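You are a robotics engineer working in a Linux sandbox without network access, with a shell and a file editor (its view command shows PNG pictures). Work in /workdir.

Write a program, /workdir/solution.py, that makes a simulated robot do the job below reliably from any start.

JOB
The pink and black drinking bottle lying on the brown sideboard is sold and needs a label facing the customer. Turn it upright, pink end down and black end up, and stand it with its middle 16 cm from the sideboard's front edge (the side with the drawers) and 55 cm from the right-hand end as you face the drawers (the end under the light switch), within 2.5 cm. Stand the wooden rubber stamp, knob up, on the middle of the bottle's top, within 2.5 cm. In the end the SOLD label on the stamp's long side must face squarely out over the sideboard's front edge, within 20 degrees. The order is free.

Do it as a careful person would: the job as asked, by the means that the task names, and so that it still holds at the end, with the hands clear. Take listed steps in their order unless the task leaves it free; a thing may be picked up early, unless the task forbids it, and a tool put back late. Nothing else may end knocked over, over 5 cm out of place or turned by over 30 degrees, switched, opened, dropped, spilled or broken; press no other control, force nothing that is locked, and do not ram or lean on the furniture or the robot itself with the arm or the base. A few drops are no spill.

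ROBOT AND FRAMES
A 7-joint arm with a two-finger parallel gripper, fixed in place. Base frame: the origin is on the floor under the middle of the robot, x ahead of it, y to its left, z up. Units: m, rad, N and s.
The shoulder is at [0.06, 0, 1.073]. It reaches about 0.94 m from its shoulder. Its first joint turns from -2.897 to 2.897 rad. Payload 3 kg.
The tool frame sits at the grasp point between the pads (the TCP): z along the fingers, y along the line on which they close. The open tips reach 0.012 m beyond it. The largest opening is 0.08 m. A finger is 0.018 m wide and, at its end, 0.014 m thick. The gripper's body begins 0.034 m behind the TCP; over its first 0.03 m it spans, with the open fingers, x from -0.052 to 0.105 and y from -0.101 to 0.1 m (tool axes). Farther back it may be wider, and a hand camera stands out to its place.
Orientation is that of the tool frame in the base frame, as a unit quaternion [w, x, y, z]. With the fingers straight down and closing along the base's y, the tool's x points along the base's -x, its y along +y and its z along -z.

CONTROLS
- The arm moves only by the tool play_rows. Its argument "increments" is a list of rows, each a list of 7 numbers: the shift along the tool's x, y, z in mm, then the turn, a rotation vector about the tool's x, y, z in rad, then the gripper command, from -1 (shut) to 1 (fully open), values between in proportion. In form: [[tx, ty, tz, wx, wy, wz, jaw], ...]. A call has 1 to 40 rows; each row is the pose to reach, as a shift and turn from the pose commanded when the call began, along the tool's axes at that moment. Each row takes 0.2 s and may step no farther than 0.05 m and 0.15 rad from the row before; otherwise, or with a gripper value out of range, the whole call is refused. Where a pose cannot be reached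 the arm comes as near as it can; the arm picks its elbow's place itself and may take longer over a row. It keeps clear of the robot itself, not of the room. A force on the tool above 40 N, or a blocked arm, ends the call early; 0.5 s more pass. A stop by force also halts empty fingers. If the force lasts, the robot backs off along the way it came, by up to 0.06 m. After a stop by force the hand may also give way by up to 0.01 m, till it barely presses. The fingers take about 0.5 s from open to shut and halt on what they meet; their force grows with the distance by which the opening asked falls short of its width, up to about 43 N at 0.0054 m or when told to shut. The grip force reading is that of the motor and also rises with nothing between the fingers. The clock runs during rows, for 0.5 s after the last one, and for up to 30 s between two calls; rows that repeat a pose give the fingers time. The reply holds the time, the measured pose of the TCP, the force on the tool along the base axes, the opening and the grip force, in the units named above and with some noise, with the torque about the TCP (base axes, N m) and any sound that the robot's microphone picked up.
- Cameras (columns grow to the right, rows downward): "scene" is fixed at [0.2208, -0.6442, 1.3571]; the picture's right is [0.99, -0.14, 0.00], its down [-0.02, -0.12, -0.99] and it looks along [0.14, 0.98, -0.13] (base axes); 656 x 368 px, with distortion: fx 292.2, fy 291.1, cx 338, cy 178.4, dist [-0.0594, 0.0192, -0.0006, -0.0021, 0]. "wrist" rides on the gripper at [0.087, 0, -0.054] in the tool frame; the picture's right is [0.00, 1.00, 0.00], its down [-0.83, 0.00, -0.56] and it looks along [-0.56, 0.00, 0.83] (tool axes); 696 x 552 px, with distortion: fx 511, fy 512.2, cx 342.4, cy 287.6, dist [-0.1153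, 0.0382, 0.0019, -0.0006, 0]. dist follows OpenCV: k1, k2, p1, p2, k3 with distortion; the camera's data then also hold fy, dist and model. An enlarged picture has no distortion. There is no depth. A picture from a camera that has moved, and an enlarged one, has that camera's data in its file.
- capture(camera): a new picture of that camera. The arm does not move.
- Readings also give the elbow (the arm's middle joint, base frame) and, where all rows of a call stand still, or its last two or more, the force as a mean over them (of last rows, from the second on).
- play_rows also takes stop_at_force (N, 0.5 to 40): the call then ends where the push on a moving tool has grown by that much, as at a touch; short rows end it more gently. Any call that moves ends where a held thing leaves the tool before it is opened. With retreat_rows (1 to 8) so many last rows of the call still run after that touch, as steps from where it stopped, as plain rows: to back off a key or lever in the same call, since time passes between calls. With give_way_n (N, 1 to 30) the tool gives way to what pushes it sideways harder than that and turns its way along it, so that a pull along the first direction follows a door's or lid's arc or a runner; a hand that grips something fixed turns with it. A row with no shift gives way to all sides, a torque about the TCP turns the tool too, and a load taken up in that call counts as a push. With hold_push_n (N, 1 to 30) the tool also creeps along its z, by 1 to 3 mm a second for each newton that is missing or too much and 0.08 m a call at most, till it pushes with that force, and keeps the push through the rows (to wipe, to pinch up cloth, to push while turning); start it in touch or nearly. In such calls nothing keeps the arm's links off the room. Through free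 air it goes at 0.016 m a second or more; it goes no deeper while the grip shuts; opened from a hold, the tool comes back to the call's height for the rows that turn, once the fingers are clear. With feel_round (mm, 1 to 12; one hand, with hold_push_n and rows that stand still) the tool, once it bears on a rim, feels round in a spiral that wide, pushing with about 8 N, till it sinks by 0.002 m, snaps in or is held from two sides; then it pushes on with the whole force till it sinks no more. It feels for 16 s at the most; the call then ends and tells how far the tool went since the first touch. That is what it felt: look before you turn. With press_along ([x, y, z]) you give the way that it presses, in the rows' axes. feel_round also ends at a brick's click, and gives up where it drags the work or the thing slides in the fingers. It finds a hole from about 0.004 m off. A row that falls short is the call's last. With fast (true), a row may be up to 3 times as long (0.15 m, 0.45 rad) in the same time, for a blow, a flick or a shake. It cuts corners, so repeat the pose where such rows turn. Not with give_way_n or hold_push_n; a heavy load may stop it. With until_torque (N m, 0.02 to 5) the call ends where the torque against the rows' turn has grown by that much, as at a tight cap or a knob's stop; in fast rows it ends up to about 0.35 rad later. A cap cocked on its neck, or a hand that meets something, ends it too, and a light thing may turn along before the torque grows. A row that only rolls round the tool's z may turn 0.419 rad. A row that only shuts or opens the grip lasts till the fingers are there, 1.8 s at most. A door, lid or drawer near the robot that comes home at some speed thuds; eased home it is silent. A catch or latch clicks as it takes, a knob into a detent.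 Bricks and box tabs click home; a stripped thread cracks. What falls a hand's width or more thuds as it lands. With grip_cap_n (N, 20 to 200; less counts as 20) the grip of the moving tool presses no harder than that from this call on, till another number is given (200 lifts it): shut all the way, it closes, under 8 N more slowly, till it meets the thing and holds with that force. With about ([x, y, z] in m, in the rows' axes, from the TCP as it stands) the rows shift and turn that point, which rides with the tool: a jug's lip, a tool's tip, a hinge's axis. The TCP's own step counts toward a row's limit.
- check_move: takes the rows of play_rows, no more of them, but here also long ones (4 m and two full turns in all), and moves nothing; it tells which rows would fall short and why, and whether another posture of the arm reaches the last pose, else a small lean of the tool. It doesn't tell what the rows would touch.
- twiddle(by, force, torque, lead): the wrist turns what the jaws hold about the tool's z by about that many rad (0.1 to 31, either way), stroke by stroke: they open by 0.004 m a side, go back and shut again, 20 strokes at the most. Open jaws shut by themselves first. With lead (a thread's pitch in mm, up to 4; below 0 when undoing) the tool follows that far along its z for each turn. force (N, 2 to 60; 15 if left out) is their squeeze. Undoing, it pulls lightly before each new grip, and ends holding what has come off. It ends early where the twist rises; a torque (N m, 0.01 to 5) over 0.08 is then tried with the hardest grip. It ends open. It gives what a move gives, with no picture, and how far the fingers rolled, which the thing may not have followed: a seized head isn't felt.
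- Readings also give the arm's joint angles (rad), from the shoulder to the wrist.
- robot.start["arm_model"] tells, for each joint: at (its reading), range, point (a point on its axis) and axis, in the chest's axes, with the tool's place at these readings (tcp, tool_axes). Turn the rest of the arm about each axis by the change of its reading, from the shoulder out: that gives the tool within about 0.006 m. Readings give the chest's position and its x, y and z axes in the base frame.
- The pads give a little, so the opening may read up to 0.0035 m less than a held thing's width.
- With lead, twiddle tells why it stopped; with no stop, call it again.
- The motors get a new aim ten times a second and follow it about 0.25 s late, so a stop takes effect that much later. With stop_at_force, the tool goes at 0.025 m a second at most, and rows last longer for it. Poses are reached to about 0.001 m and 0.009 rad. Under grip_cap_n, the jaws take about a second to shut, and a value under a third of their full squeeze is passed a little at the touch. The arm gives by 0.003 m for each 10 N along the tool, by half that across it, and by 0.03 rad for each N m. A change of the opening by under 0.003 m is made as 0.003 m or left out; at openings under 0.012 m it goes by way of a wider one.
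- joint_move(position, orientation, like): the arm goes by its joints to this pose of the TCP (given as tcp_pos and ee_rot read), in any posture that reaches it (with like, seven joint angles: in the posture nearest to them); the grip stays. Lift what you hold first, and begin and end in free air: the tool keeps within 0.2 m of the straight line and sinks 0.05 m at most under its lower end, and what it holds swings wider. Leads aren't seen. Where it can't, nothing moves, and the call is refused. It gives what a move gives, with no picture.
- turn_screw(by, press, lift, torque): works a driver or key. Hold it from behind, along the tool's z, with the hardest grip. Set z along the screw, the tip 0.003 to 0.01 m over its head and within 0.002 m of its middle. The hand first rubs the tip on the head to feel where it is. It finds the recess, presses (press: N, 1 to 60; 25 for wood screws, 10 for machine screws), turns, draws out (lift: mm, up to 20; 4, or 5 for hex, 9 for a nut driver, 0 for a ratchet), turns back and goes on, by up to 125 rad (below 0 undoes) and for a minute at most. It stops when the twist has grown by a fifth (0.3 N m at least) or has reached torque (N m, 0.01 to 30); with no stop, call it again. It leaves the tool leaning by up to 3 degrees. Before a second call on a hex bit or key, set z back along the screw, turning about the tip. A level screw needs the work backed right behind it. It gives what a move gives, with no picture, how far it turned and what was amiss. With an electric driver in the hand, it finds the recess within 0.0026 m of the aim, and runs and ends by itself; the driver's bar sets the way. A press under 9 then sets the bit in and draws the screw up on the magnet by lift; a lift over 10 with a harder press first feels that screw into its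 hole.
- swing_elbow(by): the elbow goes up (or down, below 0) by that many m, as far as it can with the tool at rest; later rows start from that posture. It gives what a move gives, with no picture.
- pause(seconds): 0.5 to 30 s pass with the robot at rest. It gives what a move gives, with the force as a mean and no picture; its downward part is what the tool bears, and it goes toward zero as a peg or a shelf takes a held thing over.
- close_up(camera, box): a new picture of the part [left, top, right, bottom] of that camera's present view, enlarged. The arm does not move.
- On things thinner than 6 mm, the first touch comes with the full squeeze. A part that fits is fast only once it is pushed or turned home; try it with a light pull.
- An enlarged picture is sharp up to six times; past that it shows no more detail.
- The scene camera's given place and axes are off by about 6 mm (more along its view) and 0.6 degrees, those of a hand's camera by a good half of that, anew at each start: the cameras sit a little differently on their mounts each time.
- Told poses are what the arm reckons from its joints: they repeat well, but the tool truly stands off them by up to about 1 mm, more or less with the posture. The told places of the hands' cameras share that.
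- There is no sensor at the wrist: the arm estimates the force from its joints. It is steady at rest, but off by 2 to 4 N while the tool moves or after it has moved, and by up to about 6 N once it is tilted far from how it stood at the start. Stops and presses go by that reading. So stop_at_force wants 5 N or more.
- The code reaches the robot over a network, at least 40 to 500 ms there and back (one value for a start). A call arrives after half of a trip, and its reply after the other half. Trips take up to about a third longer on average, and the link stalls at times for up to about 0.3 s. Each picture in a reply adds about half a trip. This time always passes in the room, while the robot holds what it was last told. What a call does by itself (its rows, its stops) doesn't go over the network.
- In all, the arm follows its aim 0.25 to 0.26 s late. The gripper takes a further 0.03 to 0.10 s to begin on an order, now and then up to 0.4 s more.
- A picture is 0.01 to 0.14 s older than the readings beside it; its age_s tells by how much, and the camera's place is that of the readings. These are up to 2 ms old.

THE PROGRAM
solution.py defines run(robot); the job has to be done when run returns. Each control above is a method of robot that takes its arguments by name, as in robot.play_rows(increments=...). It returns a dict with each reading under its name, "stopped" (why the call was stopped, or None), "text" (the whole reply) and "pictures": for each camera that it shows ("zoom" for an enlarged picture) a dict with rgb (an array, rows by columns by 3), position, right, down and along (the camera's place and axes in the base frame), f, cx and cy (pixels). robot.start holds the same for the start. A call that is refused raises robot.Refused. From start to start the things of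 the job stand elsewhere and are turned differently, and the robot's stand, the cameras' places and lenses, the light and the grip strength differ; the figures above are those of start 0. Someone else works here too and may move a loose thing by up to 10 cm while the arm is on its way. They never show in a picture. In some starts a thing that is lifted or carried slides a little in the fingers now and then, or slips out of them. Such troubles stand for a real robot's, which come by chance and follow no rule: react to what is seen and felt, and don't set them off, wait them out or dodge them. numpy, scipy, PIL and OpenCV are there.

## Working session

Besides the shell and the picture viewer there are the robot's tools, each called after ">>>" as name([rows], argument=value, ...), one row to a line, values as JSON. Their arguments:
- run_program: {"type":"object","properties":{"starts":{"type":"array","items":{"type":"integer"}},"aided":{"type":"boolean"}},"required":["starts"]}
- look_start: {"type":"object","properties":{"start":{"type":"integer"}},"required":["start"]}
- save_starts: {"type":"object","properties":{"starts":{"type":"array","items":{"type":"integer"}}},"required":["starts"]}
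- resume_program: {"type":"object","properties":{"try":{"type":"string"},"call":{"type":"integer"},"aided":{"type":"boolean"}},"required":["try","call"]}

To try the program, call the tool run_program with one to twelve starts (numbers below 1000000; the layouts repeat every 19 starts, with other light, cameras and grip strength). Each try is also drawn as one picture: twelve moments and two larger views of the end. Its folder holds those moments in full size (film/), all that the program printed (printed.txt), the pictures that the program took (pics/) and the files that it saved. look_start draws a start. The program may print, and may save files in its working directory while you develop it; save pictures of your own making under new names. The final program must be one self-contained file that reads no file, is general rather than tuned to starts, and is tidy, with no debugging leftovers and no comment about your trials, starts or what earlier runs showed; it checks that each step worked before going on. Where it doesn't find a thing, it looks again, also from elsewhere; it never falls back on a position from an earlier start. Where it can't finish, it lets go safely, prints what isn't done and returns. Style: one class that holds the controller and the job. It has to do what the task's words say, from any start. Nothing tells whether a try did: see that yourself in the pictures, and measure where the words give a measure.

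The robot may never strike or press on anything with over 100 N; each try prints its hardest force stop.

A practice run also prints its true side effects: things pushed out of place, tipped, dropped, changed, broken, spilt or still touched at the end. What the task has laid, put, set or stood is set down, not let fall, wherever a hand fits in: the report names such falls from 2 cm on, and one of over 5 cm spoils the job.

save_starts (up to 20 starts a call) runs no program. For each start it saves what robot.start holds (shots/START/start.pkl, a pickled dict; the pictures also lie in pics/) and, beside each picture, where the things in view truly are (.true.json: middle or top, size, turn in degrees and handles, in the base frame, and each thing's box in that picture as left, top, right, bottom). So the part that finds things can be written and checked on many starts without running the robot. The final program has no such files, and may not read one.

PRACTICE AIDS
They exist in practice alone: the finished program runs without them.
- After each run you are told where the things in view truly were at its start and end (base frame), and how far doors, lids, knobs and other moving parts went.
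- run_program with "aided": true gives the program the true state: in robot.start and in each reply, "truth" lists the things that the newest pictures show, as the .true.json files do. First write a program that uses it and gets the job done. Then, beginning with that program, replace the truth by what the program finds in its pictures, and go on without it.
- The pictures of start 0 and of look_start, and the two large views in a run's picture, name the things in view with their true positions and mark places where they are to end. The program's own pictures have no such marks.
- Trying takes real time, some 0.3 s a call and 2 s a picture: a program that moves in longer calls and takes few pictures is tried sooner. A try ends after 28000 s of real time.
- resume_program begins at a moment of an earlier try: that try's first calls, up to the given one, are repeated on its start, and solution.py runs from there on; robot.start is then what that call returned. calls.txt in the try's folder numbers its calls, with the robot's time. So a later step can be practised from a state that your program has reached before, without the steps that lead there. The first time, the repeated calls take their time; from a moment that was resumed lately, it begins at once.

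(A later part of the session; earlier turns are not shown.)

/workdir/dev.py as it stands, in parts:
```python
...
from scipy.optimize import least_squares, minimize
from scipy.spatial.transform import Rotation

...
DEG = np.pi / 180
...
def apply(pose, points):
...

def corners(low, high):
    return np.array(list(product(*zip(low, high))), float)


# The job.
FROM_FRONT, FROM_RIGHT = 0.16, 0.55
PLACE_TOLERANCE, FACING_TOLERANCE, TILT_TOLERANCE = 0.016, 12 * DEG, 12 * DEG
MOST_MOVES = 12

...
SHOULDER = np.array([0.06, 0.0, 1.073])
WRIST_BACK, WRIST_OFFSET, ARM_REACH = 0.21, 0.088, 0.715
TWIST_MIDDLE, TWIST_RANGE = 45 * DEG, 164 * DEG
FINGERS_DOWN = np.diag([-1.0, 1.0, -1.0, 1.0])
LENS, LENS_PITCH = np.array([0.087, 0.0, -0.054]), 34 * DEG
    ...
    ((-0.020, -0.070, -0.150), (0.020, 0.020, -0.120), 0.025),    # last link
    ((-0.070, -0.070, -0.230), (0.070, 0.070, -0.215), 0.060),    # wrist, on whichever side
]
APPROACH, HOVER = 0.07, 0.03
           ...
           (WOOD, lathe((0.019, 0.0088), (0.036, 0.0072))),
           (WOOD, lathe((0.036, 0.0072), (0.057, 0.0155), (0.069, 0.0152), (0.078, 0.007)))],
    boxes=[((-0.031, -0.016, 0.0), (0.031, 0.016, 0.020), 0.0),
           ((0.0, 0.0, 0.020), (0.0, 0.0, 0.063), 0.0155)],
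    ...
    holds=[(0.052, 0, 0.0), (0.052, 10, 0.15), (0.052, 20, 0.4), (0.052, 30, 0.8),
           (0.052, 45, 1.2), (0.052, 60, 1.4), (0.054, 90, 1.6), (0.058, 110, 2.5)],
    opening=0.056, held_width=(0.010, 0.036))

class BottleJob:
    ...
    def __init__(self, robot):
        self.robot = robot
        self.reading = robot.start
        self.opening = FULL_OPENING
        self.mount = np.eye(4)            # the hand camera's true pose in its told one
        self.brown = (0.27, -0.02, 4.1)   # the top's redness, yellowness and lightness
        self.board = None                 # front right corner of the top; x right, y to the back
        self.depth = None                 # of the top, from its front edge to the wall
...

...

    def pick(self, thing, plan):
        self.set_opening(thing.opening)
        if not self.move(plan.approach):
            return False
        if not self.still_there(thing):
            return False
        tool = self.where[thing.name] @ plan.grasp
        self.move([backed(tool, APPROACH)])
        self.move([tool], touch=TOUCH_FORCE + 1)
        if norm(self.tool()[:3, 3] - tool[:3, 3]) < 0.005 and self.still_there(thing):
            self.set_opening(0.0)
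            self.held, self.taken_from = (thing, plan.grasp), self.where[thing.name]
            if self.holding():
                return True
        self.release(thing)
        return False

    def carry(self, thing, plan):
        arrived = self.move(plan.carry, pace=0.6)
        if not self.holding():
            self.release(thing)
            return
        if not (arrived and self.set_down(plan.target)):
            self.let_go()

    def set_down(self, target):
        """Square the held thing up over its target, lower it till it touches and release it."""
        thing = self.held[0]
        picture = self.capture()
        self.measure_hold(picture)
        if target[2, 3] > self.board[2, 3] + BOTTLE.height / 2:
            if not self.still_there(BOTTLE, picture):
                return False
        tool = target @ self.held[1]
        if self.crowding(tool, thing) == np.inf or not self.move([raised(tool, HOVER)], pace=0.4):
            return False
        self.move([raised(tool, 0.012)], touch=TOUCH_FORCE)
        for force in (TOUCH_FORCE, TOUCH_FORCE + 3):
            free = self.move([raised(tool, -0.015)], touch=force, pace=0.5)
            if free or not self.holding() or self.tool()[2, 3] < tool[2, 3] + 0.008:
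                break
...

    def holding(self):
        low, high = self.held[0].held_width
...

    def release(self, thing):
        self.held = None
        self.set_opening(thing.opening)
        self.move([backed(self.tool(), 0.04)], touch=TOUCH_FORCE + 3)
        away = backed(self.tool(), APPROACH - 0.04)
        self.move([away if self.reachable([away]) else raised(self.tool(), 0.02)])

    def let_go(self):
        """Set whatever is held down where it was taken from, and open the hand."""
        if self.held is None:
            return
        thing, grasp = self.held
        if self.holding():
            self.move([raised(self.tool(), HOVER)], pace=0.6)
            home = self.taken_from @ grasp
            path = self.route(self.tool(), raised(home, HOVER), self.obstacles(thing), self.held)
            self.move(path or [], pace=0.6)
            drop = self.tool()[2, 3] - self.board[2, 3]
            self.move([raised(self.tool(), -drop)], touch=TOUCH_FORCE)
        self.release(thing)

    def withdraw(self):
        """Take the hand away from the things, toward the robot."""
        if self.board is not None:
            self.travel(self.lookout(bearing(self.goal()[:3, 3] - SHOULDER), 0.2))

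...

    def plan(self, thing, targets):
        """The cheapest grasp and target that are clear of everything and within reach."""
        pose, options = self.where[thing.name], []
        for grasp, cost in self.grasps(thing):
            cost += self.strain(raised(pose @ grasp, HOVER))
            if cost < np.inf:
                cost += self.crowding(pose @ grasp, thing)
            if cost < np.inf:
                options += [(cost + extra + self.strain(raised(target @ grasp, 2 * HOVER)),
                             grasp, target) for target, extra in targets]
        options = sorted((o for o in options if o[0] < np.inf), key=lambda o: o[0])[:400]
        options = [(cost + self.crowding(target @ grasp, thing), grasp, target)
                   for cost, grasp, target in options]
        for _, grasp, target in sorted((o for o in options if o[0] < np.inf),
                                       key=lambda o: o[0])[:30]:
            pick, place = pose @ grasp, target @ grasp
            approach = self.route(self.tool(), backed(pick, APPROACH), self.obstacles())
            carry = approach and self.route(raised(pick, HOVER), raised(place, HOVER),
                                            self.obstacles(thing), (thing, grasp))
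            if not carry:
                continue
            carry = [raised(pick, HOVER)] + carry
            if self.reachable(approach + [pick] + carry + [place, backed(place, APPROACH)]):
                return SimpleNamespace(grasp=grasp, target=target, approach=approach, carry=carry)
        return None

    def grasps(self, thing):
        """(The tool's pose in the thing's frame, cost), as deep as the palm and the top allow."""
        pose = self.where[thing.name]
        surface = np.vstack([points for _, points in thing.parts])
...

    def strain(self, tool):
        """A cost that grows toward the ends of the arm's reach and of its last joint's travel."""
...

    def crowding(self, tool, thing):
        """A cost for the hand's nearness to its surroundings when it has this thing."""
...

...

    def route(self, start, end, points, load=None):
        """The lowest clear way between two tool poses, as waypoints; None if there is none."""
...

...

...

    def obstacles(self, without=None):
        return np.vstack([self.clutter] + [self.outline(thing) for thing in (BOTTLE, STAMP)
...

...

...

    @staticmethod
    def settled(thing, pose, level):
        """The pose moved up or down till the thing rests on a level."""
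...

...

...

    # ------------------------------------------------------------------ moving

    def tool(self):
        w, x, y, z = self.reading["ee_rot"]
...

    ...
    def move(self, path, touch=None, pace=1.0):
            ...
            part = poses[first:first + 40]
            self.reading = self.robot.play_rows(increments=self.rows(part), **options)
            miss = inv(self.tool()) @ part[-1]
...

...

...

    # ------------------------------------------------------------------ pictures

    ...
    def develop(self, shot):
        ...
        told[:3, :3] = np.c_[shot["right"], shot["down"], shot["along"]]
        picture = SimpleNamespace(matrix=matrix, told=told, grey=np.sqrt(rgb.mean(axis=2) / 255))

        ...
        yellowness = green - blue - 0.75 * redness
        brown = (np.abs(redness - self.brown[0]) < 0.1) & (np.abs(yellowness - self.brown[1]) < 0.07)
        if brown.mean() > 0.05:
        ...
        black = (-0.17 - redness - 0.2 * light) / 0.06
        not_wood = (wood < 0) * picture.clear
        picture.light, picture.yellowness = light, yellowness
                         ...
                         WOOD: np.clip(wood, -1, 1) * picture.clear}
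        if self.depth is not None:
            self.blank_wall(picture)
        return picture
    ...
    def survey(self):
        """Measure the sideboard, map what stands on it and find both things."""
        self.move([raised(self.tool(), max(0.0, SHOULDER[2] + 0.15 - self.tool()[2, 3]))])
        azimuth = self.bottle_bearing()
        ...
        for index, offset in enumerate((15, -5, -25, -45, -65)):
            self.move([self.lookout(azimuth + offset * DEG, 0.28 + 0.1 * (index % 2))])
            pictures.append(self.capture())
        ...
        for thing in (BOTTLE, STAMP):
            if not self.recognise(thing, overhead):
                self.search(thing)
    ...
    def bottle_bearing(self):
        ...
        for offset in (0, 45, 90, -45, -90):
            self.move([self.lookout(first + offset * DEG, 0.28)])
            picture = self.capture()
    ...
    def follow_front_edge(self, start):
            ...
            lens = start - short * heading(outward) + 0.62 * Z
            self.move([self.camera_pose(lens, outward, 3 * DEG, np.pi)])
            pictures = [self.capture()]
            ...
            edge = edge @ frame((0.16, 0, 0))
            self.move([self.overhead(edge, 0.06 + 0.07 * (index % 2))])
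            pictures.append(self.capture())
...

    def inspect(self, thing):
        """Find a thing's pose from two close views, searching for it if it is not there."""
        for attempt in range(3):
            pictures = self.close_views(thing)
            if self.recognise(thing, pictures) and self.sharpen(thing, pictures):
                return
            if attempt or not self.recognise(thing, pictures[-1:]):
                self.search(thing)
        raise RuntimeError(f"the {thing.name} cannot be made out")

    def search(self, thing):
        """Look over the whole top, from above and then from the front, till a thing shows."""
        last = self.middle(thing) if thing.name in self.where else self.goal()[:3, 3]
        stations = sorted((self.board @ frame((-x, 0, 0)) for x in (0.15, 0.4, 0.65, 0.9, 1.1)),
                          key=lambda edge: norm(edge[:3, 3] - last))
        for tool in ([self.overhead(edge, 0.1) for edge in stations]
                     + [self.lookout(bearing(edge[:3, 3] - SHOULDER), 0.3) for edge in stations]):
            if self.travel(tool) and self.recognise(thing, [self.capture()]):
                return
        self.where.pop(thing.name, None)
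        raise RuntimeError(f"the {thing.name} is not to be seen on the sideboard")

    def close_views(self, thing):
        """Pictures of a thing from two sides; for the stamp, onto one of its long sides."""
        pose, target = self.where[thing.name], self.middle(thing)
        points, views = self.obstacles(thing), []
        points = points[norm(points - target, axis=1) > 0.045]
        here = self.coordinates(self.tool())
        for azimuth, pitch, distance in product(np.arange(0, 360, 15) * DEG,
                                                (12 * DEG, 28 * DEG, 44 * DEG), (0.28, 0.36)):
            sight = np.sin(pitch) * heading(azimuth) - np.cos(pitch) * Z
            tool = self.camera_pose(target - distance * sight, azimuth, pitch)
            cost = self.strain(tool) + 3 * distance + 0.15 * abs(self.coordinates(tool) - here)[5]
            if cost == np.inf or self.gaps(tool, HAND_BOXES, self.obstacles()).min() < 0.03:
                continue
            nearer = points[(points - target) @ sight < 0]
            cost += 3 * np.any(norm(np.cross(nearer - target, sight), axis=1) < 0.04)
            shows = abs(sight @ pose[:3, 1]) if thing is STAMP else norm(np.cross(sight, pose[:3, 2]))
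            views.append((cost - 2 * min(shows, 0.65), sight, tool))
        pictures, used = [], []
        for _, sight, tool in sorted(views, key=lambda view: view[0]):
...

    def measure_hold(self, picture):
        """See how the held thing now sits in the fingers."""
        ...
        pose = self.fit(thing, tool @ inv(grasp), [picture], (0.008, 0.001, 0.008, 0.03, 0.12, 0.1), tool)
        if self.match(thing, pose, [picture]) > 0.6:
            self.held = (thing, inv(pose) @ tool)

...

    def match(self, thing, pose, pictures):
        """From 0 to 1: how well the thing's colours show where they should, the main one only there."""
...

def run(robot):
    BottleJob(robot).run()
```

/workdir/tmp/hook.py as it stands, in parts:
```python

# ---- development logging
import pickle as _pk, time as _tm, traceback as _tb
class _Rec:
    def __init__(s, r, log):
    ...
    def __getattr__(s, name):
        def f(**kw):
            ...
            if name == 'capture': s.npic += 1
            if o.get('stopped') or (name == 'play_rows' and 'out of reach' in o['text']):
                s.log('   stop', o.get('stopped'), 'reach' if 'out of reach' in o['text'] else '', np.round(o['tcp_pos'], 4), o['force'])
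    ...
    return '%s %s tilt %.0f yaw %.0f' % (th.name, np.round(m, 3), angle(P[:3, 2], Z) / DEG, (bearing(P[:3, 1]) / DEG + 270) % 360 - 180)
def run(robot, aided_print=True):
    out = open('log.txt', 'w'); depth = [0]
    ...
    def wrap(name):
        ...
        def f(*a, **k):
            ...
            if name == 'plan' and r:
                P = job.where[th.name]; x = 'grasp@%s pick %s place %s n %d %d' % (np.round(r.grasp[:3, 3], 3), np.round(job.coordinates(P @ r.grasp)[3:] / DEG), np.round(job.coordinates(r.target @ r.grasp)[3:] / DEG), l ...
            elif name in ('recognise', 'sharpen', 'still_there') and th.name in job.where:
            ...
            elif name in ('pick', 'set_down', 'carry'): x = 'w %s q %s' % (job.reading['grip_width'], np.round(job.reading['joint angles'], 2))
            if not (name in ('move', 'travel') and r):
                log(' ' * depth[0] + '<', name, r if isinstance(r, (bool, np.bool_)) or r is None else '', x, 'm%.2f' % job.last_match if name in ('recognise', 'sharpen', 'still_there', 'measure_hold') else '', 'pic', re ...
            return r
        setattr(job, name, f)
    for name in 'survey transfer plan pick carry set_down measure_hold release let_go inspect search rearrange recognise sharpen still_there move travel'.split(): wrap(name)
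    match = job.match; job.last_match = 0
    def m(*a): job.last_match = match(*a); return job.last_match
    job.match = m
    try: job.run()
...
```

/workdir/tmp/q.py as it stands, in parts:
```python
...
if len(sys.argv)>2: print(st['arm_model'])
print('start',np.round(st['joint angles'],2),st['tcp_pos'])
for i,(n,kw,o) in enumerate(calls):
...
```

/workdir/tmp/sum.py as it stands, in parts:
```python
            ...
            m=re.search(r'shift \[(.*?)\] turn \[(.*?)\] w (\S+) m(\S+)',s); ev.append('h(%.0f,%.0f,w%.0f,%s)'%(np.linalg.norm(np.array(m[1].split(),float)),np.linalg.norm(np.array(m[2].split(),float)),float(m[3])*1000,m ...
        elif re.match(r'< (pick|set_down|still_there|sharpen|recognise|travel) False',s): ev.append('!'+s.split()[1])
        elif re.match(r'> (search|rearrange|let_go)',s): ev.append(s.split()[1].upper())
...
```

View /workdir/tmp/a.png

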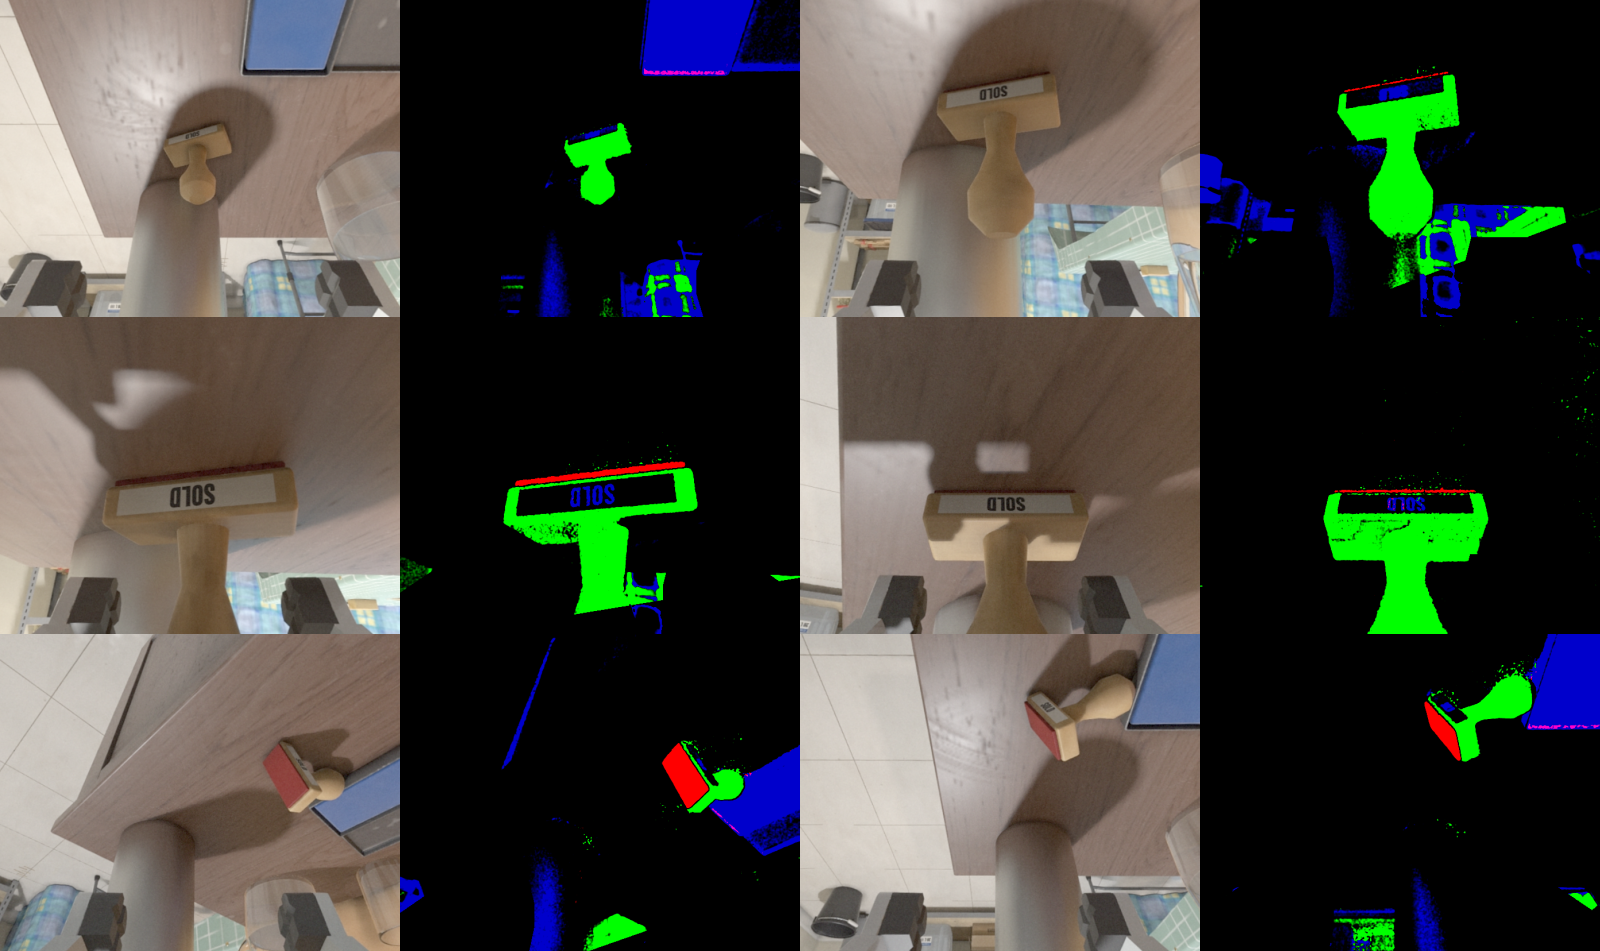

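```bash
cd /workdir; cp dev.py tmp/dev_v1.py; python3 - <<'EOF'
s=open('dev.py').read()
def sub(a,b,cnt=1):
    global s
    assert s.count(a)>=1,a
    if cnt==1: assert s.count(a)==1,a
    s=s.replace(a,b)
def section(start,end,new):
    global s
    i=s.index(start); k=s.index(end,i); s=s[:i]+new+s[k:]

sub('''def corners(low, high):
    return np.array(list(product(*zip(low, high))), float)
''','''def corners(low, high):
    return np.array(list(product(*zip(low, high))), float)


def cheapest(options, count):
    """The first few of the (cost, ...) options by cost, without the impossible ones."""
    return sorted((o for o in options if o[0] < np.inf), key=lambda o: o[0])[:count]
''')
sub('''WRIST_BACK, WRIST_OFFSET, ARM_REACH = 0.21, 0.088, 0.715
TWIST_MIDDLE, TWIST_RANGE = 45 * DEG, 164 * DEG
''','''ARM_RADIUS, LEAST_ELBOW_BEND, JOINT_MARGIN = 0.075, 0.45, 0.12
JOINT_STIFFNESS = np.array([0, 0, 0.25, 0, 0.05, 0, 0.02])
JOINT_LEVER = np.array([0.7, 0.7, 0.5, 0.55, 0.25, 0.25, 0.13])
''')
sub('''    ((-0.070, -0.070, -0.230), (0.070, 0.070, -0.215), 0.060),    # wrist, on whichever side
''','''    ((0.0, 0.0, -0.250), (0.0, 0.0, -0.190), 0.055),              # last joint
''')
sub('''           (WOOD, lathe((0.036, 0.0072), (0.057, 0.0155), (0.069, 0.0152), (0.078, 0.007)))],
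''','''           (WOOD, lathe((0.036, 0.0072), (0.057, 0.0155), (0.069, 0.0152), (0.078, 0.007))),
           (PINK, corners((-0.028, -0.013, 0.0), (0.028, 0.013, 0.003)))],
''')
sub('''           (0.052, 45, 1.2), (0.052, 60, 1.4), (0.054, 90, 1.6), (0.058, 110, 2.5)],
    opening=0.056,''','''           (0.056, 45, 1.2), (0.057, 58, 1.2), (0.057, 70, 1.2), (0.057, 80, 1.4),
           (0.054, 90, 1.6), (0.034, 90, 2.0)],
    opening=0.05,''')
sub('''        self.brown = (0.27, -0.02, 4.1)   # the top's redness, yellowness and lightness
''','''        self.browns = [(0.27, -0.02, 4.1)]   # the top's redness, yellowness and lightness
''')
sub('''        self.reading = robot.start
''','''        self.reading = robot.start
        self.arm = {key: np.array(value) for key, value in robot.start["arm_model"].items()}
        self.arm["range"][3, 0] = LEAST_ELBOW_BEND
''')

section("    def pick(self, thing, plan):","    def holding(self):",'''    def pick(self, thing, plan):
        self.set_opening(thing.opening)
        if not (self.follow(plan.approach) and self.still_there(thing)):
            return False
        tool = self.where[thing.name] @ plan.grasp
        self.move(backed(tool, APPROACH))
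        self.move(tool, touch=TOUCH_FORCE + 1)
        if norm(self.tool()[:3, 3] - tool[:3, 3]) < 0.005 and self.still_there(thing):
            self.set_opening(0.0)
            self.held, self.taken_from = (thing, plan.grasp), self.where[thing.name]
            if self.holding():
                return True
        self.release(thing)
        return False

    def carry(self, thing, plan):
        self.move(raised(self.tool(), HOVER), step=0.01)
        path = self.route(self.joints(), plan.carry[-1], self.obstacles(thing), self.held)
        if not (self.follow(path or plan.carry) and self.set_down(plan.target)):
            self.let_go()

    def set_down(self, target):
        """Square the held thing up over its target, lower it till it touches and release it."""
        thing = self.held[0]
        picture = self.capture()
        self.measure_hold(picture)
        if target[2, 3] > self.board[2, 3] + BOTTLE.height / 2:
            if not self.still_there(BOTTLE, picture):
                return False
        tool = target @ self.held[1]
        if self.crowding(tool, thing) == np.inf or not self.move(raised(tool, HOVER), step=0.008):
            return False
        for force in (TOUCH_FORCE, TOUCH_FORCE + 3):
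            free = self.move(raised(tool, -0.015), touch=force, step=0.003)
            if free or not self.holding() or self.tool()[2, 3] < tool[2, 3] + 0.008:
                break
        if free or not self.holding():
            return False
        self.where[thing.name] = target
        self.release(thing)
        return True

''')
section("    def release(self, thing):","    def withdraw(self):",'''    def release(self, thing):
        self.held = None
        self.set_opening(thing.opening)
        self.move(backed(self.tool(), 0.04), touch=TOUCH_FORCE + 3)
        self.move(backed(self.tool(), APPROACH - 0.04))

    def let_go(self):
        """Set whatever is still held down where it was taken from, and open the hand."""
        if self.held is None:
            return
        thing, grasp = self.held
        if self.holding():
            self.move(raised(self.tool(), 0.01), step=0.005)
            self.travel(raised(self.taken_from @ grasp, HOVER))
        if self.holding():
            self.move(raised(self.tool(), self.board[2, 3] - self.tool()[2, 3]), touch=TOUCH_FORCE)
        self.where[thing.name] = self.settled(thing, self.tool() @ inv(grasp), self.board[2, 3])
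        self.release(thing)

''')
sub('''        if self.board is not None:
            self.travel(self.lookout(''','''        if self.depth is not None:
            self.travel(self.lookout(''')
section("    def plan(self, thing, targets):","    def grasps(self, thing):",'''    def plan(self, thing, targets):
        """The cheapest grasp and target that are clear of everything and within reach."""
        pose, others = self.where[thing.name], self.obstacles(thing)
        grasps = cheapest(((cost + self.crowding(pose @ grasp, thing), grasp)
                           for grasp, cost in self.grasps(thing)), 250)
        picks, strains = self.postures([pose @ grasp for _, grasp in grasps], self.joints())
        options = cheapest(((cost + strain + extra, grasp, target, pick)
                            for (cost, grasp), pick, strain in zip(grasps, picks, strains)
                            for target, extra in targets if (target @ grasp)[2, 2] < -0.1), 900)
        places, strains = self.postures([target @ grasp for _, grasp, target, _ in options],
                                        [pick for *_, pick in options])
        options = cheapest(((cost + strain + self.crowding(target @ grasp, thing),
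                             grasp, target, pick, place)
                            for (cost, grasp, target, pick), place, strain
                            in zip(options, places, strains) if strain < np.inf), 30)
        for _, grasp, target, pick, place in options:
            (ready, lifted, over, _), strains = self.solve(
                [backed(pose @ grasp, APPROACH), raised(pose @ grasp, HOVER),
                 raised(target @ grasp, HOVER), backed(target @ grasp, APPROACH)],
                [pick, pick, place, place])
            if strains.max() == np.inf or self.arm_room(np.array([pick, place]), others).min() < 0.01:
                continue
            approach = self.route(self.joints(), ready, self.obstacles())
            carry = approach and self.route(lifted, over, others, (thing, grasp))
            if carry:
                return SimpleNamespace(grasp=grasp, target=target, approach=approach, carry=carry)
        return None

''')
section("    def strain(self, tool):","    def crowding(","")
section("    def route(self, start","    def obstacles(",'''    def arm_room(self, postures, points):
        """For each posture, the distance of the wrist and forearm from the points and the top."""
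        joints = self.skeleton(postures)[1]
        elbows, wrists = joints[:, 3], joints[:, 5]
        balls = np.array([wrists + share * (elbows - wrists) for share in (0, 0.25, 0.5, 1)])
        gaps = np.minimum(cKDTree(points).query(balls)[0], balls[..., 2] - self.board[2, 3])
        return gaps.min(axis=0) - ARM_RADIUS

    def route(self, start, end, points, load=None):
        """The lowest clear way between two postures, as a list of postures; None if there is none."""
        def room(tool):
            gap = self.gaps(tool, HAND_BOXES + self.finger_boxes(FULL_OPENING), points).min()
            if load:
                from_edge = apply(inv(self.board), tool[:3, 3])[1] - 0.03
                gap = min(gap, from_edge, self.gaps(tool @ inv(load[1]), load[0].boxes, points).min())
            return gap

        def allowed(tool):
            near_ends = [gap - 0.003 + 0.1 * norm(tool[:3, 3] - pose[:3, 3]) for pose, gap in ends]
            return room(tool) >= min(0.025, *near_ends)

        first, last = self.skeleton(np.array([start, end]))[0]
        ends = [(first, room(first)), (last, room(last))]
        back = (first - last)[:3, 3] * (1, 1, 0)
        detours = [([frame(back * 0.11 / max(norm(back), 0.11)) @ last], [end])]
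        for height in max(first[2, 3], last[2, 3]) + np.array([0, 0.03, 0.06, 0.1, 0.15, 0.22, 0.3]):
            detours.append(([raised(tool, height - tool[2, 3]) for tool in (first, last)], [start, end]))
        for path in [[end]] + [[*self.solve(*detour)[0], end] for detour in detours]:
            postures = self.between(start, path, 0.02 / JOINT_LEVER)
            arm_room = self.arm_room(np.vstack([start, postures]), points)
            if (arm_room.min() >= min(0.025, arm_room[0] - 0.005, arm_room[-1] - 0.005)
                    and all(map(allowed, self.skeleton(postures)[0]))):
                return path
        return None

''')
sub("from scipy.spatial.transform","from scipy.spatial import cKDTree\nfrom scipy.spatial.transform")
sub('''    # ------------------------------------------------------------------ moving

''','''    # ------------------------------------------------------------------ the arm's postures

    def skeleton(self, postures):
        """For rows of joint angles: the tool's poses, a point of each joint and its axis."""
        link = np.tile(frame(self.robot.start["chest position"]), (len(postures), 1, 1))
        points, axes = [], []
        for turns, point, axis in zip((postures - self.arm["at"]).T, self.arm["point"], self.arm["axis"]):
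            points.append(link[:, :3, :3] @ point + link[:, :3, 3])
            axes.append(link[:, :3, :3] @ axis)
            link[:, :3, :3] = link[:, :3, :3] @ Rotation.from_rotvec(np.outer(turns, axis)).as_matrix()
            link[:, :3, 3] = points[-1] - link[:, :3, :3] @ point
        tool = frame(self.arm["tcp"], Rotation.from_matrix(self.arm["tool_axes"].T).as_rotvec())
        return link @ tool, np.stack(points, axis=1), np.stack(axes, axis=1)

    def solve(self, tools, postures, ease=0.0):
        """Starting from these postures, the ones that reach the tool poses, and their strain.

        Strain grows toward the joints' ends and is infinite where a pose is out of reach. With
        ease, the arm's spare freedom is used to lessen it.
        """
        tools, postures = np.reshape(tools, (-1, 4, 4)), np.reshape(postures, (-1, 7))
        low, high = self.arm["range"].T
        for pull in ease * np.r_[0.85 ** np.arange(22), np.zeros(8)]:
            reached, points, axes = self.skeleton(postures)
            turns = Rotation.from_matrix(tools[:, :3, :3] @ reached[:, :3, :3].transpose(0, 2, 1))
            miss = np.c_[(tools - reached)[:, :3, 3], 0.3 * turns.as_rotvec()]
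            rates = np.dstack([np.cross(axes, reached[:, None, :3, 3] - points), 0.3 * axes])
            below, above = 2 * np.exp((low - postures) / 0.18), 2 * np.exp((postures - high) / 0.18)
            bend = postures - (low + high) / 2
            strain = np.sum(JOINT_STIFFNESS * bend ** 2 + below + above, axis=1)
            slope = 2 * JOINT_STIFFNESS * bend + (above - below) / 0.18
            damping = pull * (2 * JOINT_STIFFNESS + (above + below) / 0.18 ** 2 + 0.2) + 2e-4
            step = np.linalg.solve(rates @ rates.transpose(0, 2, 1) + damping[:, None] * np.eye(7),
                                   rates @ miss[..., None] - pull * slope[..., None])[..., 0]
            step /= np.maximum(1, np.abs(step).max(axis=1, keepdims=True) / 0.5)
            postures = np.clip(postures + step, low + JOINT_MARGIN, high - JOINT_MARGIN)
        return postures, np.where(norm(miss, axis=1) < 0.002, strain, np.inf)

    def postures(self, tools, near):
        """For each tool pose the best posture and its cost: its strain and the way from near."""
        if len(tools) == 0:
            return [], []
        wrists = list(product((-1.5, 0.0, 1.5), [0.8], (-2.4, 0.8)))
        guesses = [(bearing(tool[:3, 3] - SHOULDER), 0.3, 0.0, 1.8, *wrist)
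                   for wrist in wrists for tool in tools]
        found, strains = self.solve(list(tools) * len(wrists), guesses, ease=0.02)
        found = found.reshape(len(wrists), -1, 7)
        costs = strains.reshape(len(wrists), -1) + 0.08 * np.abs(found - near).sum(axis=2)
        return found[costs.argmin(axis=0), np.arange(len(tools))], costs.min(axis=0)

    @staticmethod
    def between(start, path, step):
        """Postures along a path, no joint turning by more than step from one to the next."""
        legs = [np.linspace(a, b, 2 + int(np.max(np.abs(b - a) / step)))[1:]
                for a, b in zip([start] + path, path)]
        return np.vstack(legs)

    # ------------------------------------------------------------------ moving

    def joints(self):
        return np.array(self.reading["joint angles"])

''')
section("    @staticmethod\n    def coordinates(tool):","    # ------------------------------------------------------------------ pictures",'''    def move(self, tool, touch=None, step=0.02):
        """Go straight to a nearby pose, only up to a touch if that is given. True if it got there."""
        change = inv(self.tool()) @ tool
        whole = np.r_[1000 * change[:3, 3], turn_of(change)]
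        if touch:
            step = min(step, 0.005)
        count = min(40, 1 + int(max(norm(change[:3, 3]), 0.2 * norm(whole[3:])) / step))
        rows = [[*(whole * row / count).tolist(), self.jaw()] for row in range(1, count + 1)]
        self.reading = self.robot.play_rows(increments=rows, **({"stop_at_force": touch} if touch else {}))
        miss = inv(self.tool()) @ tool
        return not self.reading["stopped"] and norm(miss[:3, 3]) < 0.007 and norm(turn_of(miss)) < 0.04

    def follow(self, path):
        """Go through a list of postures. True if it got there and nothing was lost on the way."""
        postures = self.between(self.joints(), path, 0.6)
        for posture, tool in zip(postures, self.skeleton(postures)[0]):
            if self.held and not self.holding():
                return False
            x, y, z, w = Rotation.from_matrix(tool[:3, :3]).as_quat().tolist()
            try:
                self.reading = self.robot.joint_move(position=tool[:3, 3].tolist(),
                                                     orientation=[w, x, y, z], like=posture.tolist())
            except self.robot.Refused:
                return False
            if self.reading["stopped"]:
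                return False
        return not self.held or self.holding()

    def travel(self, tool):
        """Take the hand to a pose, by a clear way once the top is mapped. True if it got there."""
        (posture,), (cost,) = self.postures([tool], self.joints())
        if cost == np.inf:
            return False
        if self.depth is None:
            return self.follow([posture])
        path = self.route(self.joints(), posture, self.obstacles(self.held and self.held[0]), self.held)
        return bool(path) and self.follow(path)

    def jaw(self):
        return 2 * self.opening / FULL_OPENING - 1

    def set_opening(self, opening):
        self.opening = opening
        self.reading = self.robot.play_rows(increments=[[0, 0, 0, 0, 0, 0, self.jaw()]])

''')
section("        brown = (np.abs(redness - self.brown[0])","        not_wood =",'''        top = np.median(self.browns, axis=0)
        brown = (np.abs(redness - top[0]) < 0.1) & (np.abs(yellowness - top[1]) < 0.07)
        if self.depth is None and brown.mean() > 0.05:
            top = [np.median(measure[brown]) for measure in (redness, yellowness, light)]
            self.browns.append(top)
        redness, yellowness, light = (measure - float(usual) for measure, usual
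                                      in zip((redness, yellowness, light), top))
        wood = np.minimum((yellowness - 0.175 + 0.07 * light) / 0.04, (redness + 0.27) / 0.04)
        pink = np.minimum((-yellowness - 0.13) / 0.06, (redness + 0.25) / 0.06)
        black = np.minimum((-0.17 - redness - 0.2 * light) / 0.06, (redness + 0.55) / 0.06)
''')
sub("self.move([raised(self.tool(), max(0.0, SHOULDER[2] + 0.15 - self.tool()[2, 3]))])","self.move(raised(self.tool(), max(0.0, SHOULDER[2] + 0.15 - self.tool()[2, 3])))")
sub("self.move([self.lookout(azimuth + offset * DEG, 0.28 + 0.1 * (index % 2))])","self.travel(self.lookout(azimuth + offset * DEG, 0.28 + 0.1 * (index % 2)))")
sub("self.move([self.lookout(first + offset * DEG, 0.28)])","self.travel(self.lookout(first + offset * DEG, 0.28))")
sub("self.move([self.camera_pose(lens, outward, 3 * DEG, np.pi)])","self.travel(self.camera_pose(lens, outward, 3 * DEG, np.pi))")
sub("self.move([self.overhead(edge, 0.06 + 0.07 * (index % 2))])","self.travel(self.overhead(edge, 0.06 + 0.07 * (index % 2)))")

section("    def inspect(self, thing):","    def measure_hold(",'''    def inspect(self, thing):
        """Measure a thing's pose on close views, searching for it if it is not where it was."""
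        pictures = []
        for _ in range(MOST_LOOKS):
            pictures = pictures[-2:] + [self.close_view(thing, pictures)]
            if self.recognise(thing, pictures) > 0.15:
                if self.sharpen(thing, pictures):
                    return
            elif len(pictures) > 1:
                self.search(thing)
                pictures = []
        del self.where[thing.name]
        raise RuntimeError(f"the {thing.name} cannot be made out")

    def search(self, thing):
        """Look over the whole top, from above and then from the front, till a thing shows."""
        last = self.middle(thing) if thing.name in self.where else self.goal()[:3, 3]
        stations = sorted((self.board @ frame((-x, 0, 0)) for x in (0.15, 0.35, 0.55, 0.75, 0.95, 1.1)),
                          key=lambda edge: norm(edge[:3, 3] - last))
        pictures, evidence = [], 0.0
        for tool in ([self.overhead(edge, 0.1) for edge in stations]
                     + [self.lookout(bearing(edge[:3, 3] - SHOULDER), 0.3) for edge in stations]):
            if evidence < 0.3 and self.travel(tool):
                pictures.append(self.capture())
                evidence = self.recognise(thing, pictures)
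        if evidence < 0.15:
            self.where.pop(thing.name, None)
            raise RuntimeError(f"the {thing.name} is not to be seen on the sideboard")

    def close_view(self, thing, earlier):
        """A picture of a thing from a new side; for the stamp, onto one of its long sides."""
        pose, target = self.where[thing.name], self.middle(thing)
        everything, others = self.obstacles(), self.obstacles(thing) - target
        others = others[norm(others, axis=1) > 0.045]
        used = [target - self.camera(picture)[:3, 3] for picture in earlier]
        views = []
        for azimuth, pitch, distance in product(np.arange(0, 360, 15) * DEG,
                                                (12 * DEG, 28 * DEG, 44 * DEG), (0.28, 0.36)):
            sight = np.sin(pitch) * heading(azimuth) - np.cos(pitch) * Z
            tool = self.camera_pose(target - distance * sight, azimuth, pitch)
            if (all(angle(sight, other) > 25 * DEG for other in used)
                    and self.gaps(tool, HAND_BOXES, everything).min() > 0.03):
                hidden = np.any(norm(np.cross(others[others @ sight < 0], sight), axis=1) < 0.04)
                shows = abs(sight @ pose[:3, 1]) if thing is STAMP else norm(np.cross(sight, pose[:3, 2]))
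                views.append((3 * distance + 3 * hidden - 2 * min(shows, 0.65), tool))
        strains = self.postures([tool for _, tool in views], self.joints())[1]
        for _, tool in cheapest(((cost + strain, tool) for (cost, tool), strain in zip(views, strains)), 12):
            if self.travel(tool):
                break
        return self.capture()

    def candidates(self, thing, picture):
        """Poses on the top in which a thing could be what a picture shows of its colour."""
        rests = [self.settled(thing, frame(turn=turn), self.board[2, 3]) for turn in thing.rests]
        if thing is STAMP and BOTTLE.name in self.where and self.upright(BOTTLE):
            rests.append(raised(rests[0], BOTTLE.height))
        poses = []
        for blob, rest in product(self.blobs(picture, thing.colour), rests):
            guesses = []
            for yaw in np.arange(0, 360, 20) * DEG:
                pose = frame(turn=yaw * Z) @ rest
                centre = apply(pose, thing.colour_height * Z)
                pose = frame(self.on_level(picture, [blob], centre[2])[0] - centre) @ pose
                if self.possible(thing, pose):
                    guesses.append((-self.compare(thing, pose, picture)[0], pose))
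            poses += [self.fit(thing, pose, [picture], (0.05, 0.05, 0, 0, 0, 1.0))
                      for cost, pose in cheapest(guesses, 2) if cost < 0]
        return [pose for pose in poses if self.possible(thing, pose)]

    def possible(self, thing, pose):
        """Whether the top, or the bottle, would bear a thing in this pose."""
        x, y, z = apply(inv(self.board) @ pose, thing.height / 2 * Z)
        if z > BOTTLE.height:
            return norm(pose[:3, 3] - self.bottle_top()) < 0.12
        return -1.35 < x < 0.01 and -0.01 < y < self.depth

    def in_view(self, thing, pose, picture):
        pixels = self.project(picture, apply(pose, np.outer((0, 0.5, 1), thing.height * Z)))
        return ndimage.map_coordinates(picture.clear, pixels.T[::-1], order=0).all()

    def recognise(self, thing, pictures):
        """Take the pose that the pictures bear out best; gives the weight of that evidence."""
        best = 0.0
        for picture in pictures:
            if thing.name not in picture.candidates:
                picture.candidates[thing.name] = self.candidates(thing, picture)
            for pose in picture.candidates[thing.name]:
                evidence = sum(max(0.0, self.match(thing, pose, other) - 0.5)
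                               for other in pictures if self.in_view(thing, pose, other))
                if evidence > max(best, 0.15):
                    best, self.where[thing.name] = evidence, pose
        return best

    def sharpen(self, thing, pictures):
        """Refine a thing's pose on the pictures that show it. False unless two bear it out."""
        def score(pose):
            return sum(self.compare(thing, pose, picture)[0] for picture in pictures)

        pose = self.where[thing.name]
        pictures = [picture for picture in pictures
                    if self.in_view(thing, pose, picture) and self.match(thing, pose, picture) > 0.35]
        if len(pictures) < 2:
            return False
        starts = [pose] if thing.label is None else [pose, pose @ frame(turn=np.pi * Z)]
        poses = sorted((self.fit(thing, start, pictures, (0.02, 0.02, 0.006, 0, 0, 0.5))
                        for start in starts), key=score, reverse=True)
        if len(poses) > 1 and score(poses[1]) > 0.98 * score(poses[0]):
            return False
        leaning = self.fit(thing, poses[0], pictures, (0.02, 0.02, 0.02, 0.3, 0.3, 0.5))
        pose = leaning if score(leaning) > 1.08 * score(poses[0]) else poses[0]
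        if sum(self.match(thing, pose, picture) > 0.7 for picture in pictures) < 2:
            return False
        self.where[thing.name] = pose
        return True

    def still_there(self, thing, picture=None):
        """Check on a new picture that a thing has not been moved, and update its pose."""
        picture, before = picture or self.capture(), self.where[thing.name]
        pose = self.fit(thing, before, [picture], (0.01, 0.01, 0, 0, 0, 0.2))
        match, change = self.match(thing, pose, picture), inv(before) @ pose
        if match > 0.75:
            self.where[thing.name] = pose
        shift = norm(apply(change, thing.height / 2 * Z) - thing.height / 2 * Z)
        return match > 0.45 and shift < 0.012

''')
sub("if self.match(thing, pose, [picture]) > 0.6:\n            self.held","if self.match(thing, pose, picture) > 0.6:\n            self.held")
section("    def match(self, thing","def run(robot)",'''    def match(self, thing, pose, picture):
        """From 0 to 1: how well the thing's colours show where they should, the main one only there."""
        canvas, window = self.draw(thing, pose, picture, margin=12)
        both, either = 0, 0
        for colour in {colour for colour, _ in thing.parts}:
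            votes = picture.votes[colour][window]
            model = (canvas == colour) & (votes != 0)
            both += np.count_nonzero(model & (votes > 0))
            either += np.count_nonzero(model | ((votes > 0) & (colour == thing.colour)))
        return both / max(either, 400)


''')
sub("            if not self.recognise(thing, overhead):","            if self.recognise(thing, overhead) < 0.3:")
sub("picture = SimpleNamespace(matrix=matrix, told=told, grey=np.sqrt(rgb.mean(axis=2) / 255))","picture = SimpleNamespace(matrix=matrix, told=told, candidates={},\n                                  grey=np.sqrt(rgb.mean(axis=2) / 255))")
sub("MOST_MOVES = 12","MOST_MOVES, MOST_LOOKS = 14, 10")
open('dev.py','w').write(s)
EOF
cd tmp; python3 - <<'EOF'
from rp import *
st,calls=pickle.load(open('/workdir/runs/013_start25/rec.pkl','rb')); j=BottleJob(Fake(st)); E=[]
for n,kw,o in calls:
    if n=='play_rows':
        j.reading=o; T=j.skeleton(j.joints()[None])[0][0]; d=inv(T)@j.tool(); E.append((norm(d[:3,3]),norm(turn_of(d))))
print(np.max(E,0),np.mean(E,0))
for r in('013_start25','013_start2','013_start5','013_start9','013_start14'):
    j,P=replay(r); j.reading=[p for p in P if p.call<27][-1].reading; t=time.time()
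    p=j.plan(BOTTLE,[(j.goal() @ frame(turn=yaw * DEG * Z), 0.0) for yaw in range(0, 360, 15)])
    print(r,'%.1f'%(time.time()-t),np.round(p.grasp[:3,2:].T,3).tolist(),np.round(p.approach,2),np.round(p.carry,2))
    j.where['bottle']=j.goal(); j.reading={'joint angles':p.carry[-1]}; t=time.time()
    if j.where['stamp'][0,1]<0: j.where['stamp']=j.where['stamp']@frame(turn=np.pi*Z)
    p=j.plan(STAMP,[(j.facing_front(j.bottle_top()), 0.0)])
    print('  stamp %.1f'%(time.time()-t),np.round(p.grasp[:3,2:].T,3).tolist(),np.round(p.approach,2),np.round(p.carry,2))
EOF
```

```text
[0.00168042 0.00414366] [0.00072036 0.00191318]Traceback (most recent call last):
  File "<stdin>", line 8, in <module>
  File "/workdir/tmp/rp.py", line 15, in replay
    s=o['pictures']['wrist']; p=j.develop(s); p.brown=np.round(j.brown,2); p.call=i+1; p.truth=dict(T); p.reading=j.reading; p.shot=s
                                                               ^^^^^^^
AttributeError: 'BottleJob' object has no attribute 'brown'. Did you mean: 'browns'?
```

```bash
cd /workdir/tmp; sed -i 's/ p.brown=np.round(j.brown,2);//' rp.py; cat > t1.py <<'EOF'
from rp import *
for r in('013_start25','013_start2','013_start5','013_start9','013_start14'):
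    j,P=replay(r); j.reading=[p for p in P if p.call<27][-1].reading; t=time.time()
    p=j.plan(BOTTLE,[(j.goal() @ frame(turn=yaw * DEG * Z), 0.0) for yaw in range(0, 360, 15)])
    print(r,'%.1f'%(time.time()-t),np.round(p.grasp[:3,2:].T,3).tolist(),'\n',np.round(p.approach,2).tolist(),'\n',np.round(p.carry,2).tolist())
    j.where['bottle']=j.goal(); j.reading={'joint angles':p.carry[-1]}; t=time.time()
    if j.where['stamp'][0,1]<0 : pass
    if (j.where['stamp'][0,1]>0): j.where['stamp']=j.where['stamp']@frame(turn=np.pi*Z)
    p=j.plan(STAMP,[(j.facing_front(j.bottle_top()), 0.0)])
    print('  stamp %.1f'%(time.time()-t),np.round(p.grasp[:3,2:].T,3).tolist(),'\n',np.round(p.approach,2).tolist(),'\n',np.round(p.carry,2).tolist())
EOF
python3 t1.py
```

```text
013_start25 1.8 [[0.0, -0.707, -0.707], [-0.0, 0.004, 0.128]] 
 [[1.32, 0.59, -0.09, 1.84, -1.54, 0.3, -1.21]] 
 [[1.17, 0.46, 0.06, 1.75, -1.09, 0.4, -1.75], [0.7, 0.54, 0.12, 1.56, 0.86, 0.99, -1.77], [0.7, 0.62, 0.13, 1.58, 0.9, 0.92, -1.86]]
  stamp 2.1 [[0.087, 0.15, -0.985], [0.0, 0.001, 0.047]] 
 [[0.7, 0.58, 0.13, 1.58, 0.88, 0.95, -1.82], [0.73, 0.84, 0.05, 1.02, 0.14, 1.26, -1.47], [0.73, 0.9, 0.05, 1.1, 0.15, 1.12, -1.49]] 
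 [[0.74, 0.84, 0.05, 0.92, 0.14, 1.35, -1.44], [0.88, 0.78, 0.06, 0.99, 0.06, 1.51, -2.48], [0.88, 0.78, 0.06, 0.99, 0.06, 1.51, -2.48]]
013_start2 2.1 [[0.0, -0.707, -0.707], [-0.0, 0.004, 0.128]] 
 [[1.21, 0.54, -0.05, 1.9, -1.68, 0.28, -1.13]] 
 [[1.11, 0.46, 0.04, 1.83, -1.23, 0.31, -1.64], [0.75, 0.46, 0.09, 1.81, 1.11, 0.52, -1.65], [0.74, 0.51, 0.11, 1.8, 1.16, 0.49, -1.72]]
  stamp 1.8 [[0.296, 0.171, -0.94], [0.001, 0.001, 0.047]] 
 [[0.74, 0.51, 0.11, 1.8, 1.16, 0.49, -1.72], [0.62, 0.46, 0.08, 1.8, 0.39, 0.73, -1.25], [0.61, 0.53, 0.09, 1.81, 0.41, 0.65, -1.29]] 
 [[0.66, 0.41, 0.05, 1.69, 0.35, 0.87, -1.16], [0.74, 0.78, 0.08, 1.01, 0.25, 1.52, -2.1], [0.74, 0.78, 0.08, 1.01, 0.25, 1.52, -2.1]]
013_start5 2.5 [[0.0, -0.707, -0.707], [-0.0, 0.004, 0.128]] 
 [[1.25, 0.34, 0.0, 2.19, -1.87, 0.36, -0.88]] 
 [[1.22, 0.23, -0.03, 2.13, -1.43, 0.31, -1.39], [0.65, 0.3, 0.08, 1.98, 0.98, 0.96, -2.01], [0.65, 0.35, 0.08, 1.99, 1.01, 0.92, -2.06]]
  stamp 3.3 [[0.0, 0.0, -1.0], [0.0, 0.0, 0.047]] 
 [[0.65, 0.35, 0.08, 1.99, 1.01, 0.92, -2.06], [0.49, 0.07, 0.02, 2.3, -0.0, 0.77, -1.16], [0.49, 0.15, 0.01, 2.32, -0.0, 0.67, -1.16]] 
 [[0.76, 0.11, -0.03, 2.05, 0.0, 0.98, -2.15], [0.86, 0.28, 0.02, 1.82, -0.01, 1.05, -1.99]]
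013_start9 2.4 [[0.0, -0.707, -0.707], [-0.0, 0.004, 0.128]] 
 [[1.39, 0.4, -0.04, 2.12, -1.69, 0.42, -0.96]] 
 [[1.32, 0.29, -0.02, 2.05, -1.33, 0.4, -1.4], [0.69, 0.39, 0.09, 1.85, 0.87, 1.1, -2.07], [0.69, 0.43, 0.1, 1.86, 0.89, 1.07, -2.11]]
  stamp 3.2 [[-0.171, -0.296, -0.94], [-0.001, -0.001, 0.047]] 
 [[0.69, 0.39, 0.09, 1.85, 0.87, 1.1, -2.07], [1.12, 0.45, -0.69, 1.84, -0.08, 0.88, 1.45], [1.07, 0.57, -0.64, 1.88, -0.03, 0.74, 1.46]] 
 [[0.94, 0.14, -0.13, 2.11, -0.29, 0.61, 0.77], [1.06, 0.2, -0.07, 2.01, -0.35, 0.7, 0.98]]
013_start14 2.0 [[0.0, -0.707, -0.707], [-0.0, 0.004, 0.128]] 
 [[1.43, 0.64, -0.13, 1.76, -1.37, 0.34, -1.29]] 
 [[1.29, 0.57, 0.01, 1.65, -1.09, 0.44, -1.69], [0.77, 0.58, 0.13, 1.59, 0.9, 0.9, -1.78], [0.77, 0.62, 0.13, 1.6, 0.92, 0.86, -1.83]]
  stamp 2.8 [[0.0, 0.0, -1.0], [0.0, 0.0, 0.047]] 
 [[0.77, 0.58, 0.13, 1.59, 0.9, 0.9, -1.78], [0.53, 0.74, 0.04, 1.19, -0.03, 1.22, -2.16], [0.53, 0.81, 0.04, 1.26, -0.03, 1.08, -2.16]] 
 [[0.78, 0.62, 0.11, 1.3, -0.07, 1.23, -3.03], [0.91, 0.67, 0.14, 1.2, -0.09, 1.27, -2.88]]
```

```bash
cd /workdir; python3 - <<'EOF'
s=open('tmp/hook.py').read()
s=s.replace("np.round(job.coordinates(P @ r.grasp)[3:] / DEG), np.round(job.coordinates(r.target @ r.grasp)[3:] / DEG)","_co(P @ r.grasp), _co(r.target @ r.grasp)")
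s=s.replace("def run(robot, aided","def _co(T): return np.round([angle(T[:3, 2], -Z) / DEG, 0, bearing(-T[:3, 0]) / DEG])\ndef run(robot, aided")
s=s.replace("r if isinstance(r, (bool, np.bool_)) or r is None else ''","r if isinstance(r, (bool, np.bool_)) or r is None else '%.2f' % r if isinstance(r, float) else ''")
s=s.replace("name in ('move', 'travel') and r","name in ('move', 'travel', 'follow') and r").replace("still_there move travel'","still_there move travel follow'")
s=s.replace("""            if o.get('stopped') or""","""            if name == 'joint_move' and np.abs(np.array(o['joint angles']) - kw['like']).max() > 0.15: s.log('   OFFPOSTURE', np.round(kw['like'], 2), np.round(o['joint angles'], 2))
            if o.get('stopped') or""")
s=s.replace("""    def m(*a): job.last_match = match(*a); return job.last_match""","""    def m(*a): job.last_match = match(*a); return job.last_match
    if _DROP: _inject(job, rec, log)""")
s=s.replace("# ---- development logging\n","# ---- development logging\n_DROP = ''\n")
s+='''
def _inject(job, rec, log):
    """practice only: open the fingers in mid-carry"""
    rng = np.random.default_rng(int(abs(rec.start['pictures']['wrist']['rgb'].astype(float).sum())) % 2 ** 31)
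    todo = list(_DROP); follow = job.follow
    def f(path):
        if job.held and todo and job.held[0].name[0] == todo[0]:
            todo.pop(0); P = job.between(job.joints(), path, 0.05); k = int(rng.uniform(0.15, 0.95) * len(P))
            follow([p for p in P[:k + 1][::-4][::-1]])
            T = job.tool(); T2 = T @ frame(turn=rng.normal(0, 0.15, 3) * (1, 1, 0))
            job.move(T2); log('   INJECT at', np.round(T[:3, 3], 3))
            job.set_opening(0.08); job.set_opening(0.08); job.set_opening(0.0)
            return False
        return follow(path)
    job.follow = f
'''
open('tmp/hook.py','w').write(s)
s=open('tmp/sum.py').read()
s=s.replace("('THUD','REFUSED','Traceback')","('THUD','REFUSED','Traceback','OFFPOSTURE','INJECT')").replace("recognise|travel)","travel|follow)").replace("elif s.startswith('END')","elif s.startswith('< recognise 0.0'): ev.append('!rec')\n        elif s.startswith('END')")
s=s.replace("elif re.match(r'< (pick","elif s.startswith('< sharpen False'): ev.append('.')\n        elif re.match(r'< (pick")
open('tmp/sum.py','w').write(s)
EOF
cat > tmp/mk.sh <<'EOF'
#!/bin/bash
# usage: mk.sh [drops, e.g. s, b, bs]
cd /workdir; cat dev.py tmp/hook.py | sed "s/^_DROP = ''/_DROP = '$1'/" > solution.py; python3 -m py_compile solution.py && echo built
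EOF
tmp/mk.sh
```

```text
built
```

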